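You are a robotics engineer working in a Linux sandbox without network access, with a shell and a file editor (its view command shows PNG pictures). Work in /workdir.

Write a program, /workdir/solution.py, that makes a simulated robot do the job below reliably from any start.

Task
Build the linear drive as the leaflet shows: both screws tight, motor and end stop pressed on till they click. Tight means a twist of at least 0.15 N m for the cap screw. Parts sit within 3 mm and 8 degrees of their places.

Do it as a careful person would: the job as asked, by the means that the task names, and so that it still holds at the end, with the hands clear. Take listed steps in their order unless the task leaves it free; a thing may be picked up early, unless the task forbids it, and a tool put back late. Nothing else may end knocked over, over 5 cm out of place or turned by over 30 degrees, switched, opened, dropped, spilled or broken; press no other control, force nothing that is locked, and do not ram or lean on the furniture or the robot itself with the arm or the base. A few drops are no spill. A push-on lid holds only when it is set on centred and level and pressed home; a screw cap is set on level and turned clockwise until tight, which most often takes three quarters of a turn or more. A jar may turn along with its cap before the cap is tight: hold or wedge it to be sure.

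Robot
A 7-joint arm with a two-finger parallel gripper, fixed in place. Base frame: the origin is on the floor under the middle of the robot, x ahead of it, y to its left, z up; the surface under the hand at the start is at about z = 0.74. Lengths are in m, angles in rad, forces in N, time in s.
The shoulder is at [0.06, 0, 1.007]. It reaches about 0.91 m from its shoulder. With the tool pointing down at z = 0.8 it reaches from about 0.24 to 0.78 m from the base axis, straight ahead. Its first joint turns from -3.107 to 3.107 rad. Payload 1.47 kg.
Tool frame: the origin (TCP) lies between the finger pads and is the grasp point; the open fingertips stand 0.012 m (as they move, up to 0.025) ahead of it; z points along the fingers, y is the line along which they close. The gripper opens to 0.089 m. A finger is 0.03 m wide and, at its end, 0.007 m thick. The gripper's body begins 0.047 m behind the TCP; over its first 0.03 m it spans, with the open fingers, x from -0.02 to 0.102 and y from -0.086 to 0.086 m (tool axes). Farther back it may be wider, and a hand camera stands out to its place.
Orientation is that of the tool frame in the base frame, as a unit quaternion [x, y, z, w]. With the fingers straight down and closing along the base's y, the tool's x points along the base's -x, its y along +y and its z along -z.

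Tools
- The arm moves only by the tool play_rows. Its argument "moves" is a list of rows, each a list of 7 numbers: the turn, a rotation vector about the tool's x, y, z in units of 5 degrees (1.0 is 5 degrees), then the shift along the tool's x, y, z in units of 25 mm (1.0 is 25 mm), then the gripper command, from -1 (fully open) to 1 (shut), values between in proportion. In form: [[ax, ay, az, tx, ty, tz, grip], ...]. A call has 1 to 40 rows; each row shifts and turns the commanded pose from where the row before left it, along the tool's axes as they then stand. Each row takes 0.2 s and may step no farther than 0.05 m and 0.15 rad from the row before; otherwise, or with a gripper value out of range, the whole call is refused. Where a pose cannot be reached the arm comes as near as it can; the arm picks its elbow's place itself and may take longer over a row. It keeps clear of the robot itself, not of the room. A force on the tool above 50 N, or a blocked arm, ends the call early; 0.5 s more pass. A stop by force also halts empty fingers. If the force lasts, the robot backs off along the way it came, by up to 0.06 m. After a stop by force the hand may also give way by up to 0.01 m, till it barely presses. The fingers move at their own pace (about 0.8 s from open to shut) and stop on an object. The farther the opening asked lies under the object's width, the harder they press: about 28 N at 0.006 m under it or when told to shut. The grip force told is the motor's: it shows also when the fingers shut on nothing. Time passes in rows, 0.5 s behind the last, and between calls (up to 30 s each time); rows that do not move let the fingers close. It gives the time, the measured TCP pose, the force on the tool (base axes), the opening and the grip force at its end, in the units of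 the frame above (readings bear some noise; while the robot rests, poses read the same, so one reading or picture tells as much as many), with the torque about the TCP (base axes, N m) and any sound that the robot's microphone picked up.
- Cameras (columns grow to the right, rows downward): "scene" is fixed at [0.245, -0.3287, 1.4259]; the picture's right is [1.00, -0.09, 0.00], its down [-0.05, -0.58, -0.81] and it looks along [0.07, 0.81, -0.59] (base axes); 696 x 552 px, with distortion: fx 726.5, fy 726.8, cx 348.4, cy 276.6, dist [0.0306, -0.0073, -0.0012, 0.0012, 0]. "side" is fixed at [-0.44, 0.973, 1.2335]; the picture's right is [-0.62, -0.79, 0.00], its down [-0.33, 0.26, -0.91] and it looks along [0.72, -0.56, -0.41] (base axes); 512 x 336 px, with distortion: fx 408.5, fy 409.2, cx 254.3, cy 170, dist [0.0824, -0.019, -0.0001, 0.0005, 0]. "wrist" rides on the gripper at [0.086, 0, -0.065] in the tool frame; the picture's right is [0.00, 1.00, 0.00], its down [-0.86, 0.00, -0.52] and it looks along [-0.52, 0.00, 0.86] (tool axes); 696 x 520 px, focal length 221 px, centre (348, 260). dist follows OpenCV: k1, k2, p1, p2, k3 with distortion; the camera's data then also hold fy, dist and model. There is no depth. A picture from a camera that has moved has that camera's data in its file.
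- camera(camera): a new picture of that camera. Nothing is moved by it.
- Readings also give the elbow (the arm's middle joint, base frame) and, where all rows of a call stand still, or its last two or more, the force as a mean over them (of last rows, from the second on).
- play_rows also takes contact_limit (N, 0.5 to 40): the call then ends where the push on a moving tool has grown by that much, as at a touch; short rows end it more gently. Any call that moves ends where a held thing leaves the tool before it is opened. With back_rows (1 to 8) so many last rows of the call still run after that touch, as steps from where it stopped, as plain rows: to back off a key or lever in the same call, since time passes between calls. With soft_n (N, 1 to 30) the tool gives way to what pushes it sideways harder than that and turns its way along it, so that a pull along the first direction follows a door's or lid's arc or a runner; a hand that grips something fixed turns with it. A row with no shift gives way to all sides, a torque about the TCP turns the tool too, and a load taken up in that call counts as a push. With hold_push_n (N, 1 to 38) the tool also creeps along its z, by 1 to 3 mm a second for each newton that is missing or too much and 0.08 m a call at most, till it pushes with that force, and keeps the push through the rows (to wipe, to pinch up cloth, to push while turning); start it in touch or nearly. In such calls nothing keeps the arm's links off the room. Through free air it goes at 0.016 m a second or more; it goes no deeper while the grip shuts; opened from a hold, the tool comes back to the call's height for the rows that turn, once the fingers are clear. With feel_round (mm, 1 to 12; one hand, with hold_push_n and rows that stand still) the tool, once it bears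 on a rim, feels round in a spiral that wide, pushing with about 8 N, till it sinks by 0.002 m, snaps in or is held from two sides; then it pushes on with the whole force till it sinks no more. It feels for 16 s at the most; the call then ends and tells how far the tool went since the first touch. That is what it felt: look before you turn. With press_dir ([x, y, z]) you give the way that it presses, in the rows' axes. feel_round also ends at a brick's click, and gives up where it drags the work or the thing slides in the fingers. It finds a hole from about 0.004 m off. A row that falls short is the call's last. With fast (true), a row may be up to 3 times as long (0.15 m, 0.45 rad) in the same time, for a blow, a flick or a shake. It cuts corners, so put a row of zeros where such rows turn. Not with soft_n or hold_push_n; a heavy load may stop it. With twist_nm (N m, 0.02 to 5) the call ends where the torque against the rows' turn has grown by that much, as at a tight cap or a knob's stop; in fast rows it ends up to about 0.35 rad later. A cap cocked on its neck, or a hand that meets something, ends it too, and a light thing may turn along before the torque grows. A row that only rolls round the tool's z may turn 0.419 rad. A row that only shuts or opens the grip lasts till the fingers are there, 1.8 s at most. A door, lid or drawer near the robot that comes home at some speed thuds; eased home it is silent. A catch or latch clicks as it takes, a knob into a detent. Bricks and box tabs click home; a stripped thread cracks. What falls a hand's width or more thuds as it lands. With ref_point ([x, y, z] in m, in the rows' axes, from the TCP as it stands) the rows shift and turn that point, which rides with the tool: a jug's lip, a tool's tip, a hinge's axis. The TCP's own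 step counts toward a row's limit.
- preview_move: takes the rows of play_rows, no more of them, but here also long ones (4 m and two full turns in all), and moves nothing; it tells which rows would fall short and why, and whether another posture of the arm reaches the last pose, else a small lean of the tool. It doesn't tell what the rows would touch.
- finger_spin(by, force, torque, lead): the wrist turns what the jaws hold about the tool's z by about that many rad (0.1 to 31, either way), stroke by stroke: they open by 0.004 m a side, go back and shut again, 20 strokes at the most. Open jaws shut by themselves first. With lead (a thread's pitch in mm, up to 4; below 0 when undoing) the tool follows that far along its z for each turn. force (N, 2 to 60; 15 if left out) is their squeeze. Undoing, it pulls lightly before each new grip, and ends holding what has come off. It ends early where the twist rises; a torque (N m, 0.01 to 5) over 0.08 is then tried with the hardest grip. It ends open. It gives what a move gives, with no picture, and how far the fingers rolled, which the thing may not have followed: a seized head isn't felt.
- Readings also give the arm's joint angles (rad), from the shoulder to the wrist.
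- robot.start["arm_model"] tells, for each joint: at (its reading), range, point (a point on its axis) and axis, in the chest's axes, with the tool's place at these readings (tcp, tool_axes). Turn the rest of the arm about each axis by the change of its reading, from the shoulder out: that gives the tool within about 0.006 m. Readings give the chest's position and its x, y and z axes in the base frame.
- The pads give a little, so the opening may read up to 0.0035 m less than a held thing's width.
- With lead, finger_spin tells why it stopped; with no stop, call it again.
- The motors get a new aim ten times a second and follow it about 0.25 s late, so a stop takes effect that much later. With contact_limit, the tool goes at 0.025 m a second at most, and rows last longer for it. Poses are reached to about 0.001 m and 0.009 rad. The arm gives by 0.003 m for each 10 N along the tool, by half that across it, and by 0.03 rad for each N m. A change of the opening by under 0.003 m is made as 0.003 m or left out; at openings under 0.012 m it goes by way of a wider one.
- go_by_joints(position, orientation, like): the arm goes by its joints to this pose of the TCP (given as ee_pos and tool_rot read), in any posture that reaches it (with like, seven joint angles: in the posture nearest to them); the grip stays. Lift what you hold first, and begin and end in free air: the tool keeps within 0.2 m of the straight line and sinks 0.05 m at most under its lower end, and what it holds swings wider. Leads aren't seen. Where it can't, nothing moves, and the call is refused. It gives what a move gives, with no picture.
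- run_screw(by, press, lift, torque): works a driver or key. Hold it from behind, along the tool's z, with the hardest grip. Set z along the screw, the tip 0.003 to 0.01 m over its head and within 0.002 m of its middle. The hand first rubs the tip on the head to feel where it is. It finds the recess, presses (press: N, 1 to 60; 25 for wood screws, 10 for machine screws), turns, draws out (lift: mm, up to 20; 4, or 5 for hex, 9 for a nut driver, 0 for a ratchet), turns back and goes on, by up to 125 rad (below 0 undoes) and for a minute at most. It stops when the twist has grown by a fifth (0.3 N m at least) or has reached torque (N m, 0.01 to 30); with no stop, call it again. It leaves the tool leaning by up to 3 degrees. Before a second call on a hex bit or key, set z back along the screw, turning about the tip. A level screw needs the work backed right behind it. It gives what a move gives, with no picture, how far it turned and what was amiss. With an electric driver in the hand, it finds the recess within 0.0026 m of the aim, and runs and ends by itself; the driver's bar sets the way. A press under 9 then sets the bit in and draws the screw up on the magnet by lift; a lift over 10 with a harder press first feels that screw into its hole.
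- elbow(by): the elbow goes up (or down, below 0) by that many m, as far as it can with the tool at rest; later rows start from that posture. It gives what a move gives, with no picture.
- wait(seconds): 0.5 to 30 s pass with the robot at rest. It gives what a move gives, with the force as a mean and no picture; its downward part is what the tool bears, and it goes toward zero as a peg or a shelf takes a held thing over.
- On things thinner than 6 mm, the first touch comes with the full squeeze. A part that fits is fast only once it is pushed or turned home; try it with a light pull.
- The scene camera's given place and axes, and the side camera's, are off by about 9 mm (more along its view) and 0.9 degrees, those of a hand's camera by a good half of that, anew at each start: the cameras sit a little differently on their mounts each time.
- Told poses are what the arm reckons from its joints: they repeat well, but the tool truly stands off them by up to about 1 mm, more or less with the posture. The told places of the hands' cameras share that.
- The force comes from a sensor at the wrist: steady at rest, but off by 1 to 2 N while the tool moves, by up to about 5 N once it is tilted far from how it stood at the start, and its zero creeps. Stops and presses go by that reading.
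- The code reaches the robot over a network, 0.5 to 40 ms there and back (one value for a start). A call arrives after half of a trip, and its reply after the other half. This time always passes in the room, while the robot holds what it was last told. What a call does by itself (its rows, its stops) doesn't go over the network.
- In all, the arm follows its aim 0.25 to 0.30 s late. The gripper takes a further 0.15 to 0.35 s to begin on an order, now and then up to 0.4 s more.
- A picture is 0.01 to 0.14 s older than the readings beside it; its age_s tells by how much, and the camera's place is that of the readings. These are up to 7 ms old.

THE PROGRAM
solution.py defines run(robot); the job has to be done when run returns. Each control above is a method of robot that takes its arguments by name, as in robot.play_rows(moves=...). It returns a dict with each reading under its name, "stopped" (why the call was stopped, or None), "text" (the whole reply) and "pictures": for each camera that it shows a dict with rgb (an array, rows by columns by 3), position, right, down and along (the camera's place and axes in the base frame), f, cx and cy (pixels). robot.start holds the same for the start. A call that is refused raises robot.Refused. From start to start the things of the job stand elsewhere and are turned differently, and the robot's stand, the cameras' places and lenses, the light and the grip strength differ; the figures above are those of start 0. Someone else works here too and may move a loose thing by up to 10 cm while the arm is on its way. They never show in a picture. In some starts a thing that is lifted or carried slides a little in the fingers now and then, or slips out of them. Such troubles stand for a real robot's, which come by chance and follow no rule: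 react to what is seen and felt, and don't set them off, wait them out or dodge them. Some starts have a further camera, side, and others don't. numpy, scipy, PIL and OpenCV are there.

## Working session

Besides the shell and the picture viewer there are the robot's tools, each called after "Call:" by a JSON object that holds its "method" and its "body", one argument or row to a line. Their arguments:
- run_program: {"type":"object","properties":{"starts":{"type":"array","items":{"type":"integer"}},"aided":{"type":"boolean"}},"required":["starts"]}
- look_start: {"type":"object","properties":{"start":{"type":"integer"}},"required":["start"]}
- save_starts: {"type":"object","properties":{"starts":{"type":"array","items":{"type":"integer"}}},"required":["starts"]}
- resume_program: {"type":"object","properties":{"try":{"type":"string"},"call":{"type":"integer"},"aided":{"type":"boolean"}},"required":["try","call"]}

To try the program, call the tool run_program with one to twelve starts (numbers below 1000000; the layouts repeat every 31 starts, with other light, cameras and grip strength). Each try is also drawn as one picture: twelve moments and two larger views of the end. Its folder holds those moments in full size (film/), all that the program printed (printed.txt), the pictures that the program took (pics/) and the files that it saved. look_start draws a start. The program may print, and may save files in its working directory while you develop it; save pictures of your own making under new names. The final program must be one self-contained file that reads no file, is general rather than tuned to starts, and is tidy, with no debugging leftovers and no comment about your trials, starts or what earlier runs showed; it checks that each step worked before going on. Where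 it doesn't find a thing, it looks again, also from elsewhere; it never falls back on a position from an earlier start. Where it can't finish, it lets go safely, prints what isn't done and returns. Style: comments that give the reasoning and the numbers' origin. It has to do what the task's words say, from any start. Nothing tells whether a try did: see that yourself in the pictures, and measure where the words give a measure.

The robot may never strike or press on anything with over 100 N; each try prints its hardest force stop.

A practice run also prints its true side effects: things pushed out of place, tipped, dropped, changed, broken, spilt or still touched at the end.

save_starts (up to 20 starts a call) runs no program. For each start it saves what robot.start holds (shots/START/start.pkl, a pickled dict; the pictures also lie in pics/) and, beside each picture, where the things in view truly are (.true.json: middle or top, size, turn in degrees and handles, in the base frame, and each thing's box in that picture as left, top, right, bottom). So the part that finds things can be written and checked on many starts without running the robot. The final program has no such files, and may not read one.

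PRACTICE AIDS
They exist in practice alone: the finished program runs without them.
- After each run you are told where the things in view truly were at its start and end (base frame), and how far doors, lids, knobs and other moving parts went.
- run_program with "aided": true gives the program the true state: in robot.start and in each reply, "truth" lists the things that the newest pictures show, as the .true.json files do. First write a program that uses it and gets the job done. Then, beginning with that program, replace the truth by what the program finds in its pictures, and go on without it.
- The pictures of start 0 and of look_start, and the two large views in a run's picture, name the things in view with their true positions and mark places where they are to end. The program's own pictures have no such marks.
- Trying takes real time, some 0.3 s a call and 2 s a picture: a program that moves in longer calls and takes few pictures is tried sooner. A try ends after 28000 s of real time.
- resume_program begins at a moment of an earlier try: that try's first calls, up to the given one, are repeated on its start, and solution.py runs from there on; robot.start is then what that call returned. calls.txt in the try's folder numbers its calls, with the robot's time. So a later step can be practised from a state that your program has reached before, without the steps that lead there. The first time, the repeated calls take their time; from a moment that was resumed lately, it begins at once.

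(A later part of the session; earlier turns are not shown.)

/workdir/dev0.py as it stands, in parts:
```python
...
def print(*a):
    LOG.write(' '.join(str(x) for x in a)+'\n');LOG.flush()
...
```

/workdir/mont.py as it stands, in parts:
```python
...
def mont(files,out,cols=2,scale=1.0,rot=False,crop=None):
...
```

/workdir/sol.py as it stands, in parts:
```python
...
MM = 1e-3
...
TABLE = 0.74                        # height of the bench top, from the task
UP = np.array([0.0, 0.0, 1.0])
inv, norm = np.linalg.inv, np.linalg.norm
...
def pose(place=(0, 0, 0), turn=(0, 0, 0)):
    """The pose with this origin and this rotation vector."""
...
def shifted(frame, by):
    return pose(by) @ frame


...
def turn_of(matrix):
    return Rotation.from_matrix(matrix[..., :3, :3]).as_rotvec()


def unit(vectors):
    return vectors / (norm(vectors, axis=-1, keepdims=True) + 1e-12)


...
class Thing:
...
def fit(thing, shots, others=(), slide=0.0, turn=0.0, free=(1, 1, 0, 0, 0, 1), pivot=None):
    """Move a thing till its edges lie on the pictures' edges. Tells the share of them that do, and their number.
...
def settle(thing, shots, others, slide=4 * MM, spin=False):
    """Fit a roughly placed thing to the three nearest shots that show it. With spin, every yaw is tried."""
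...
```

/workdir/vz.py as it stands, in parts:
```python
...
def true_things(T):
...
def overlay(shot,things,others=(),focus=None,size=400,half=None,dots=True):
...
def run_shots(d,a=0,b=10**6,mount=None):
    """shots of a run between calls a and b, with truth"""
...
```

```bash
cd /workdir && cat > t20.py <<'E'
# pick accuracy: hover fit vs post-grip fit vs truth, in the tool's horizontal frame (forward = camera side)
from vz import *
import sys,re
for d in sys.argv[1:]:
    S=run_shots(d);txt=open(f'runs/{d}/log.txt').read()
    for m in re.finditer(r'  (\d+) \d+s pick ([a-z ]+) \[(.*?)\] w \d+ lean (\S+) cost \S+\n   picked w (\S+) F (\d+) err \((\S+) (\S+) (\S+)\|.*? share (\S+)',txt):
        n,name=int(m[1]),m[2]
        if name not in('orange bearing','ring','carriage','half nut','black bearing'): continue
        a,b=[s for s in S if s.n>n][:2];p=np.array(m[3].split(),float)
        out=[]
        f=b.carrier[:3,0]*[1,1,0];f=unit(f);R=np.array([f,np.cross(UP,f)])
        TT=[true_things(s.truth) for s in(a,b)];tr=[min([t for t in T if t.name==name],key=lambda t:norm(t.middle-p),default=None) for T in TT]
        if None in tr: continue
        for s,T,t in zip((a,b),TT,tr):
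            o=[x for x in T if x is not t];k=Thing(name,shifted(t.pose,UP*(TABLE-t.pose[2,3])));sh=fit(k,[s],o,3*MM,free=(1,1,0,0,0,k.shape.period>0))
            out.append('%s %.2f %3d'%(np.round(R@(k.middle-t.middle)*1e3,1),*sh))
        e=np.array([m[7],m[8],m[9]],float)
        print(d[4:],'%-8s'%name[:8],m[4],'w',m[5],'F',m[6],'moved',np.round(R@(tr[1].middle-tr[0].middle)*1e3,0),'tilt',tr[1].t['tilt'],'used',np.round(R@e,1),'| hover',out[0],'| grip',out[1])
E
python t20.py 028_start65 028_start69 028_start75 026_start3 026_start6 026_start8 026_start13 025_start0 2>&1 | sort -k2,2 | cut -c1-190
```

```text
start0 black be 0 w 0.0347 F 28 moved [0. 0.] tilt 0 used [ 0.2 -0.2] | hover [ 0.3 -0.1] 0.65 201 | grip [ 0.4 -0.2] 0.58 180
start13 black be 0 w 0.0347 F 28 moved [0. 0.] tilt 0 used [ 0.8 -0.4] | hover [ 0.8 -0.3] 0.63 200 | grip [ 0.6 -0.4] 0.59 176
start3 black be 0 w 0.0348 F 28 moved [0. 0.] tilt 0 used [ 1.2 -0.6] | hover [ 1.1 -0.6] 0.70 201 | grip [ 1.1 -0.6] 0.59 177
start6 black be 0 w 0.0348 F 25 moved [ 0. -1.] tilt 0 used [ 0.1 -0.2] | hover [ 0.4 -1. ] 0.68 200 | grip [ 0.7 -0.2] 0.65 176
start65 black be 0 w 0.0348 F 27 moved [0. 0.] tilt 0 used [ 0.4 -0. ] | hover [0.4 0.3] 0.63 200 | grip [0.4 0. ] 0.60 178
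start69 black be 0 w 0.0348 F 23 moved [-1. -1.] tilt 0 used [0.4 0.1] | hover [-0.3 -0.1] 0.70 201 | grip [0.5 0.1] 0.57 180
start75 black be 0 w 0.0348 F 28 moved [0. 0.] tilt 0 used [-0.2 -0.2] | hover [-0.2  0.2] 0.60 201 | grip [-0.2 -0.2] 0.59 179
start8 black be 0 w 0.0348 F 28 moved [1. 0.] tilt 0 used [ 0.3 -0.3] | hover [ 1.3 -0.2] 0.73 200 | grip [-0.5 -0.3] 0.52 178
start0 carriage -38 w 0.0400 F 27 moved [0. 0.] tilt 0 used [0.3 0.6] | hover [0.3 0.3] 0.63 146 | grip [-2.1  0.4] 0.68 121
start65 carriage -38 w 0.0400 F 27 moved [0. 0.] tilt 0 used [-0.8  0.4] | hover [-0.7  0.3] 0.76 142 | grip [-0.8  0.4] 0.63 120
start69 carriage -38 w 0.0400 F 23 moved [1. 1.] tilt 0 used [-1.2  0.3] | hover [-0.4  0.2] 0.66 145 | grip [-0.3  0.4] 0.51 126
start75 carriage -38 w 0.0400 F 28 moved [0. 0.] tilt 0 used [-0.9 -0.3] | hover [-0.8 -0. ] 0.68 170 | grip [-1.1 -0.3] 0.62 121
start0 half nut -38 w 0.0295 F 28 moved [0. 0.] tilt 0 used [ 0.5 -1.3] | hover [ 0.5 -1.2] 0.93 119 | grip [1.4 0.4] 0.55  99
start0 half nut -38 w 0.0301 F 28 moved [-1. -1.] tilt 0 used [1.4 0.1] | hover [ 0.8 -0.5] 0.93  96 | grip [ 1.6 -0. ] 0.73  71
start13 half nut -38 w 0.0301 F 28 moved [0. 0.] tilt 0 used [1.6 0.3] | hover [ 1.5 -0.1] 0.93  97 | grip [1.6 0.2] 0.89  70
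start3 half nut -30 w 0.0292 F 28 moved [1. 0.] tilt 0 used [-1.   0.1] | hover [0.5 0.4] 0.90 117 | grip [0.  0.2] 0.61  85
start3 half nut -38 w 0.0299 F 28 moved [-1.  0.] tilt 0 used [ 0.3 -0.6] | hover [-0.7 -0.7] 0.90  97 | grip [ 1.7 -0.4] 0.43  70
start3 half nut -38 w 0.0299 F 28 moved [0. 0.] tilt 0 used [ 1.9 -0.3] | hover [ 1.9 -0.5] 0.85  97 | grip [ 2.6 -0.3] 0.39  71
start65 half nut -38 w 0.0296 F 26 moved [0. 0.] tilt 0 used [-0.5  0.9] | hover [-0.4 -0.2] 0.92 143 | grip [-0.3 -1.5] 0.90  73
start65 half nut -38 w 0.0299 F 27 moved [0. 0.] tilt 0 used [-0.2 -0.1] | hover [-0.   0.1] 0.95  96 | grip [0.2 0. ] 0.87  49
start65 half nut -45 w 0.0299 F 27 moved [0. 0.] tilt 90 used [ 0.6 -0.2] | hover [ 3.2 -0.1] 0.21  97 | grip [-1.4  0. ] 0.30  61
start65 half nut 0 w 0.0299 F 27 moved [0. 0.] tilt 0 used [ 0.  -0.4] | hover [-0.1 -0.7] 0.89 113 | grip [ 0.4 -0.4] 0.73  69
start69 half nut -38 w 0.0300 F 23 moved [0. 0.] tilt 0 used [ 1. -0.] | hover [ 1. -0.] 0.93  97 | grip [1.2 0.1] 0.60  71
start69 half nut -38 w 0.0300 F 23 moved [0. 0.] tilt 0 used [-0.7 -0.5] | hover [-0.7  0.6] 0.88 167 | grip [-0.3 -0.8] 0.89 102
start75 half nut -38 w 0.0296 F 28 moved [-0. -0.] tilt 0 used [-0.8  1.1] | hover [-0.9 -0.3] 0.87 120 | grip [-0.5 -0.1] 0.94  73
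start75 half nut -38 w 0.0300 F 28 moved [-0. -0.] tilt 0 used [-0.  -0.9] | hover [ 0.1 -0.7] 0.94  73 | grip [ 0.6 -0.8] 0.54  71
start75 half nut 15 w 0.0300 F 28 moved [0. 0.] tilt 0 used [-0.2  0.9] | hover [-0.1  0.7] 0.96 118 | grip [-0.1  0.7] 0.70  87
start0 orange b -38 w 0.0418 F 28 moved [0. 0.] tilt 0 used [ 0.9 -0.5] | hover [ 0.8 -0.5] 0.61 224 | grip [ 0.9 -0.6] 0.75 200
start13 orange b -38 w 0.0419 F 28 moved [0. 0.] tilt 0 used [1.3 0.1] | hover [1.3 0.4] 0.59 223 | grip [1.1 0.1] 0.70 197
start3 orange b -38 w 0.0417 F 28 moved [-1.  0.] tilt 0 used [0.2 0.1] | hover [-0.7  0.6] 0.59 223 | grip [0.5 0.1] 0.73 201
start65 orange b -46 w 0.0415 F 26 moved [-1.  1.] tilt 0 used [1.9 1. ] | hover [ 1.1 -0.1] 0.69 218 | grip [-0.5 -0.1] 0.87  69
start65 orange b -46 w 0.0415 F 27 moved [ 1. -0.] tilt 0 used [-0.6 -0.3] | hover [0.5 0.3] 0.64 217 | grip [1.4 0.2] 0.41  55
start69 orange b -38 w 0.0415 F 22 moved [-1.  1.] tilt 0 used [0.5 0.4] | hover [-0.3  0.3] 0.56 223 | grip [-0.   0.4] 0.71 199
start75 orange b -38 w 0.0416 F 28 moved [0. 0.] tilt 180 used [ 1.4 -0.1] | hover [1.4 0.3] 0.58 224 | grip [ 1.3 -0.1] 0.70 199
start75 orange b -38 w 0.0420 F 27 moved [0. 0.] tilt 0 used [ 1.5 -1.6] | hover [ 1.5 -0.5] 0.60 226 | grip [-0.2 -0.5] 0.74 163
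start75 orange b -51 w 0.0416 F 28 moved [-0.  1.] tilt 5 used [0.8 0.1] | hover [0. 0.] 0.00   0 | grip [0. 0.] 0.00   0
start75 orange b 11 w 0.0428 F 28 moved [ 1. -0.] tilt 130 used [-1.7  0.6] | hover [0. 0.] 0.00   0 | grip [0. 0.] 0.00   0
start0 ring     -38 w 0.0456 F 28 moved [0. 0.] tilt 0 used [ 2.2 -0.7] | hover [ 2.2 -0.7] 0.55 134 | grip [ 0.1 -0.3] 0.73 111
start13 ring     -38 w 0.0456 F 28 moved [0. 0.] tilt 0 used [2.6 1.3] | hover [ 2.6 -0.4] 0.62 139 | grip [1.9 0.9] 0.67 110
start3 ring     -38 w 0.0456 F 27 moved [0. 0.] tilt 0 used [-1.2  0.6] | hover [-1.2  0.5] 0.60 135 | grip [1.8 0.5] 0.60 109
start65 ring     -38 w 0.0455 F 26 moved [-0. -1.] tilt 0 used [2.5 0.2] | hover [ 2.2 -0.5] 0.57 134 | grip [-0.1 -0.1] 0.77 110
start69 ring     -38 w 0.0451 F 23 moved [0. 0.] tilt 0 used [2.2 0.2] | hover [2.3 0.5] 0.56 134 | grip [-0.7 -0. ] 0.74 109
start75 ring     -38 w 0.0460 F 28 moved [0. 0.] tilt 0 used [1.1 0.1] | hover [ 2.8 -0.4] 0.46 134 | grip [-1.   1.7] 0.31 112
```

```bash
cd /workdir && cat > t21.py <<'E'
from vz import *
import sys,re,os
def picks(dirs,names):
  for d in dirs:
    S=run_shots(d);txt=open(f'runs/{d}/log.txt').read()
    for m in re.finditer(r'  (\d+) \d+s pick ([a-z ]+) \[(.*?)\] w \d+ lean (\S+) cost \S+\n   picked w (\S+) F (\d+) err \((\S+) (\S+) (\S+)\|.*? share (\S+)',txt):
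        n,name=int(m[1]),m[2]
        if name not in names: continue
        a,b=[s for s in S if s.n>n][:2];p=np.array(m[3].split(),float)
        TT=[true_things(s.truth) for s in(a,b)];tr=[min([t for t in T if t.name==name],key=lambda t:norm(t.middle-p),default=None) for T in TT]
        if None in tr or tr[0].t['tilt'] not in(0,180) or tr[0].pose[2,3]>.742: continue
        for t in tr: t.pose[2,3]=TABLE
        yield d,name,float(m[4]),(a,b),tr,[[x for x in T if x is not t] for T,t in zip(TT,tr)],p
if __name__=='__main__':
  ims=[]
  for d,name,lean,sh,tr,o,p in picks(['028_start69'],('orange bearing','ring','carriage')):
    for s,t,oo in zip(sh,tr,o):
        fit(t,[s],oo,3*MM,free=(1,1,0,0,0,t.shape.period>0));ims.append(overlay(s,[t],oo,size=480))
  mont.mont(ims[0::2]+ims[1::2],'v/a.png',3)
E
python t21.py
```

```text
(no output)
```

View /workdir/v/a.png

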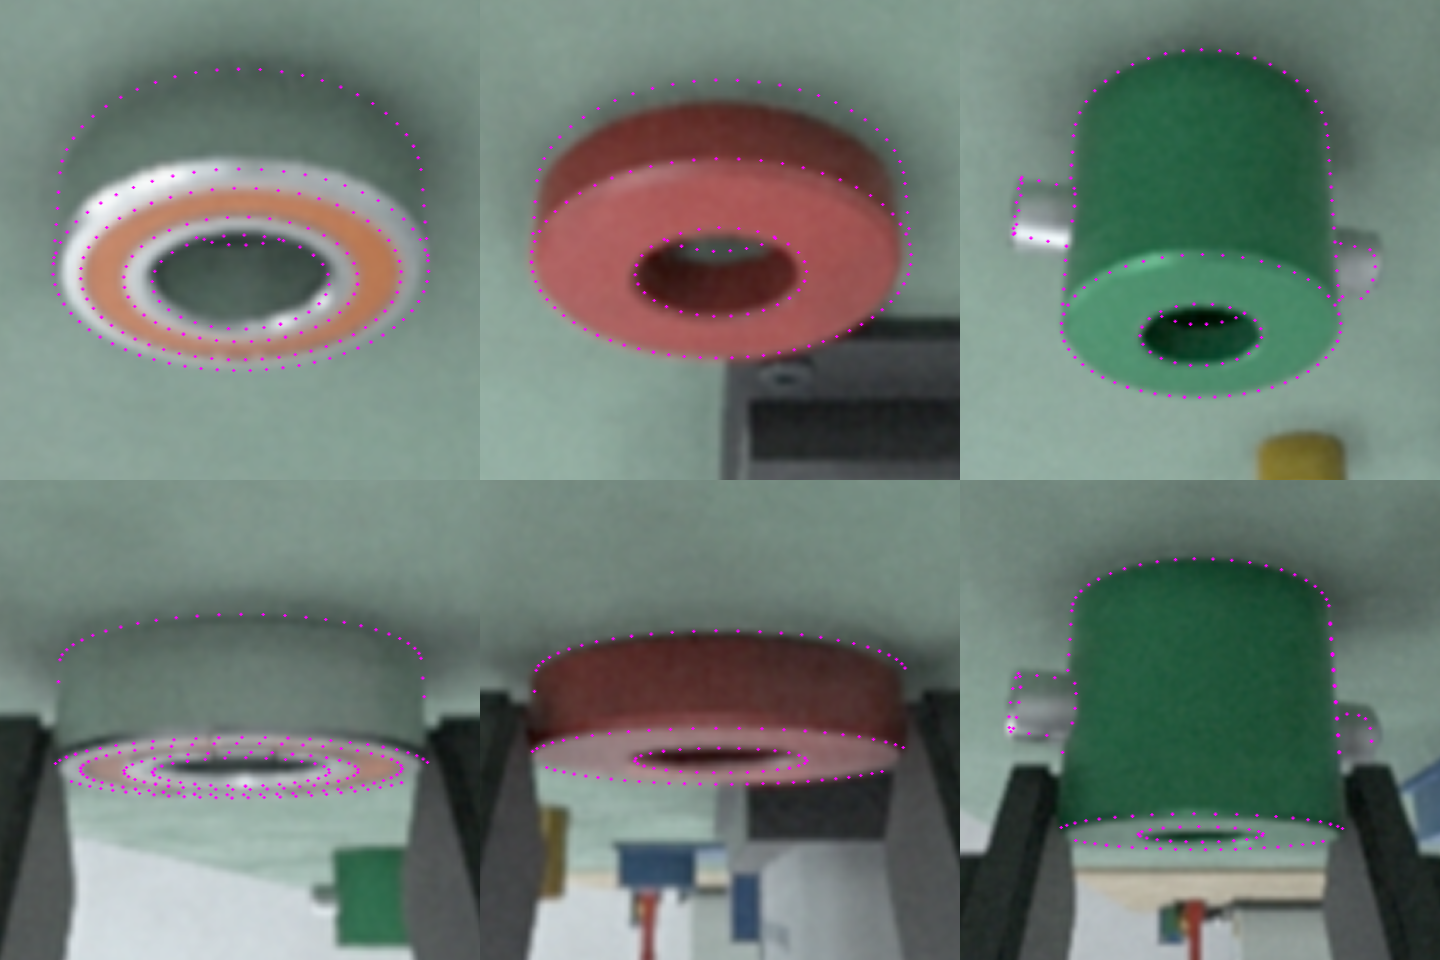

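```bash
cd /workdir && cat > t22.py <<'E'
from t21 import *
import collections
R_=collections.defaultdict(list)
dirs=[os.path.basename(d) for d in sorted(glob.glob('runs/02[568]_*')+glob.glob('runs/030_*'))]
D=list(picks(dirs[int(sys.argv[1])::2],NAMES.values()))
for d,name,lean,(a,b),tr,o,p in D:
    if name in('key','spindle'): continue
    f=unit(b.carrier[:3,0]*[1,1,0]);R=np.array([f,np.cross(UP,f),UP]);t=tr[0];per=t.shape.period>0
    k=Thing(name,t.pose);settle(k,[a],o[0],3*MM);e1=R@(k.middle-t.middle)*1e3
    g=Thing(name,k.pose);fit(g,[b],o[1],free=(1,0,0,0,0,0),pivot=pose(g.middle,turn_of(b.carrier@pose(turn=(0,0,np.pi/2)))))
    c=b.carrier;b.carrier=shifted(c,k.middle-g.middle);b.hand[0].pose=b.carrier
    sh=fit(k,[a,b],o[0],free=(1,1,1,0,0,per))[0];e2=R@(k.middle-t.middle)*1e3
    print(name.replace(' ','_'),d,lean,'%.2f %.2f %.2f %.2f %.2f'%(e1[0],e2[0],e2[2],(R@(p-t.middle))[0]*1e3,sh),flush=True)
E
python t22.py 0 > a.txt & python t22.py 1 > b.txt; wait; cat a.txt b.txt | python -c "
import sys,collections,numpy as np
R=collections.defaultdict(list)
for l in sys.stdin:
    w=l.split();R[w[0],float(w[2])<-20].append([float(x) for x in w[3:]])
for k,v in sorted(R.items()):
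    v=np.array(v);print(k,len(v),'hover %.1f+-%.1f joint %.1f+-%.1f z %.1f+-%.1f prior %.1f+-%.1f share %.2f'%(*np.c_[v.mean(0),v.std(0)].ravel()[:9],))
"; grep -h orange a.txt b.txt
```

```text
('black_bearing', False) 10 hover 0.6+-0.4 joint 0.3+-0.6 z -0.5+-0.7 prior 0.2+-0.3 share 0.65
('carriage', True) 1 hover -0.9+-0.0 joint -0.6+-0.0 z 0.3+-0.0 prior -0.6+-0.0 share 0.69
('cover', False) 8 hover 0.6+-0.6 joint 0.1+-0.4 z -0.5+-0.3 prior 0.4+-0.6 share 0.77
('end_stop', False) 2 hover 1.1+-0.0 joint 0.2+-0.2 z -1.9+-0.2 prior -0.5+-0.6 share 0.66
('gear', False) 10 hover 0.5+-0.5 joint 0.6+-0.5 z 0.1+-0.2 prior -0.2+-0.7 share 0.89
('half_nut', False) 1 hover -0.1+-0.0 joint -0.2+-0.0 z -0.2+-0.0 prior -0.7+-0.0 share 0.85
('half_nut', True) 3 hover 0.3+-1.0 joint -0.4+-0.9 z -0.3+-0.1 prior 0.6+-0.3 share 0.92
('motor', False) 1 hover 0.3+-0.0 joint 0.8+-0.0 z 0.6+-0.0 prior -0.3+-0.0 share 0.74
('orange_bearing', True) 3 hover 1.4+-0.1 joint 1.3+-0.3 z -0.0+-0.2 prior 0.5+-0.7 share 0.65
('pinion', False) 10 hover 0.4+-0.6 joint 0.0+-0.5 z -0.6+-0.3 prior 0.1+-0.7 share 0.82
('ring', True) 2 hover 2.7+-0.1 joint 2.1+-0.2 z -0.3+-0.1 prior 0.9+-0.2 share 0.51
('screw', False) 16 hover 0.7+-0.4 joint -0.1+-0.5 z -0.9+-0.8 prior 0.1+-0.6 share 0.79
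orange_bearing 026_start13 -38.0 1.33 1.01 -0.10 1.03 0.65
orange_bearing 028_start75 -38.0 1.51 1.74 0.19 -0.54 0.64
orange_bearing 028_start75 -38.0 1.40 1.01 -0.16 1.04 0.66
```

```bash
cd /workdir && wc -l a.txt b.txt; cut -d' ' -f2 a.txt b.txt | uniq -c | tr '\n' ' '; free -m | head -2; ls runs | tr '\n' ' ' | tail -c 700
```

```text
   0 a.txt
  67 b.txt
  67 total
      9 026_start13       3 026_start29       6 026_start6       6 026_start8       6 028_start68       6 028_start70      16 028_start75       3 028_start91       6 030_start93       6 030_start99                total        used        free      shared  buff/cache   available
Mem:            3984         333        3552          13         322        3651
016_start0 017_start0 018_start0 019_start0 020_start0 021_start0 021_start11 021_start22 021_start30 021_start6 021_start7 022_start0 022_start1 022_start2 022_start4 023_start10 023_start12 023_start15 023_start16 023_start17 023_start18 023_start19 023_start3 023_start5 023_start9 024_start31 024_start33 024_start40 024_start48 024_start52 024_start57 025_start0 025_start3 026_start11 026_start13 026_start22 026_start29 026_start3 026_start6 026_start7 026_start8 027_start6 028_start65 028_start68 028_start69 028_start70 028_start73 028_start75 028_start84 028_start91 029_start101 029_start93 029_start96 029_start99 030_start101 030_start93 030_start96 030_start99 031_start96 032_start96 
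```

```bash
cd /workdir; ls; wc -l src/*
```

```text
__pycache__
a.txt
b.txt
build.py
cal0.npy
cal3.npy
cal6.npy
dev.py
dev0.py
g1.py
g2.py
g3.py
g4.py
geo.pkl
geo.py
gf.py
leaf.pkl
lg.py
lm.py
mock.py
mont.py
pics
rec.py
runs
scr.pkl
shots
skip.py
sol.py
solution.py
src
src_v1
st.py
start0
stop.py
t1.py
t10.py
t11.py
t12.py
t13.py
t14.py
t15.py
t16.py
t17.py
t18.py
t19.py
t2.py
t20.py
t21.py
t22.py
t3.py
t4.py
t5.py
t6.py
t7.py
t8.py
t9.py
v
vz.py
x1.py
x2.py
x3.py
x4.py
xk.py
y.py
    78 src/a_base.py
   124 src/b_arm.py
   238 src/c_shapes.py
   487 src/d_vision.py
   313 src/e_bench.py
   369 src/f_work.py
   326 src/g_job.py
  1935 total
```

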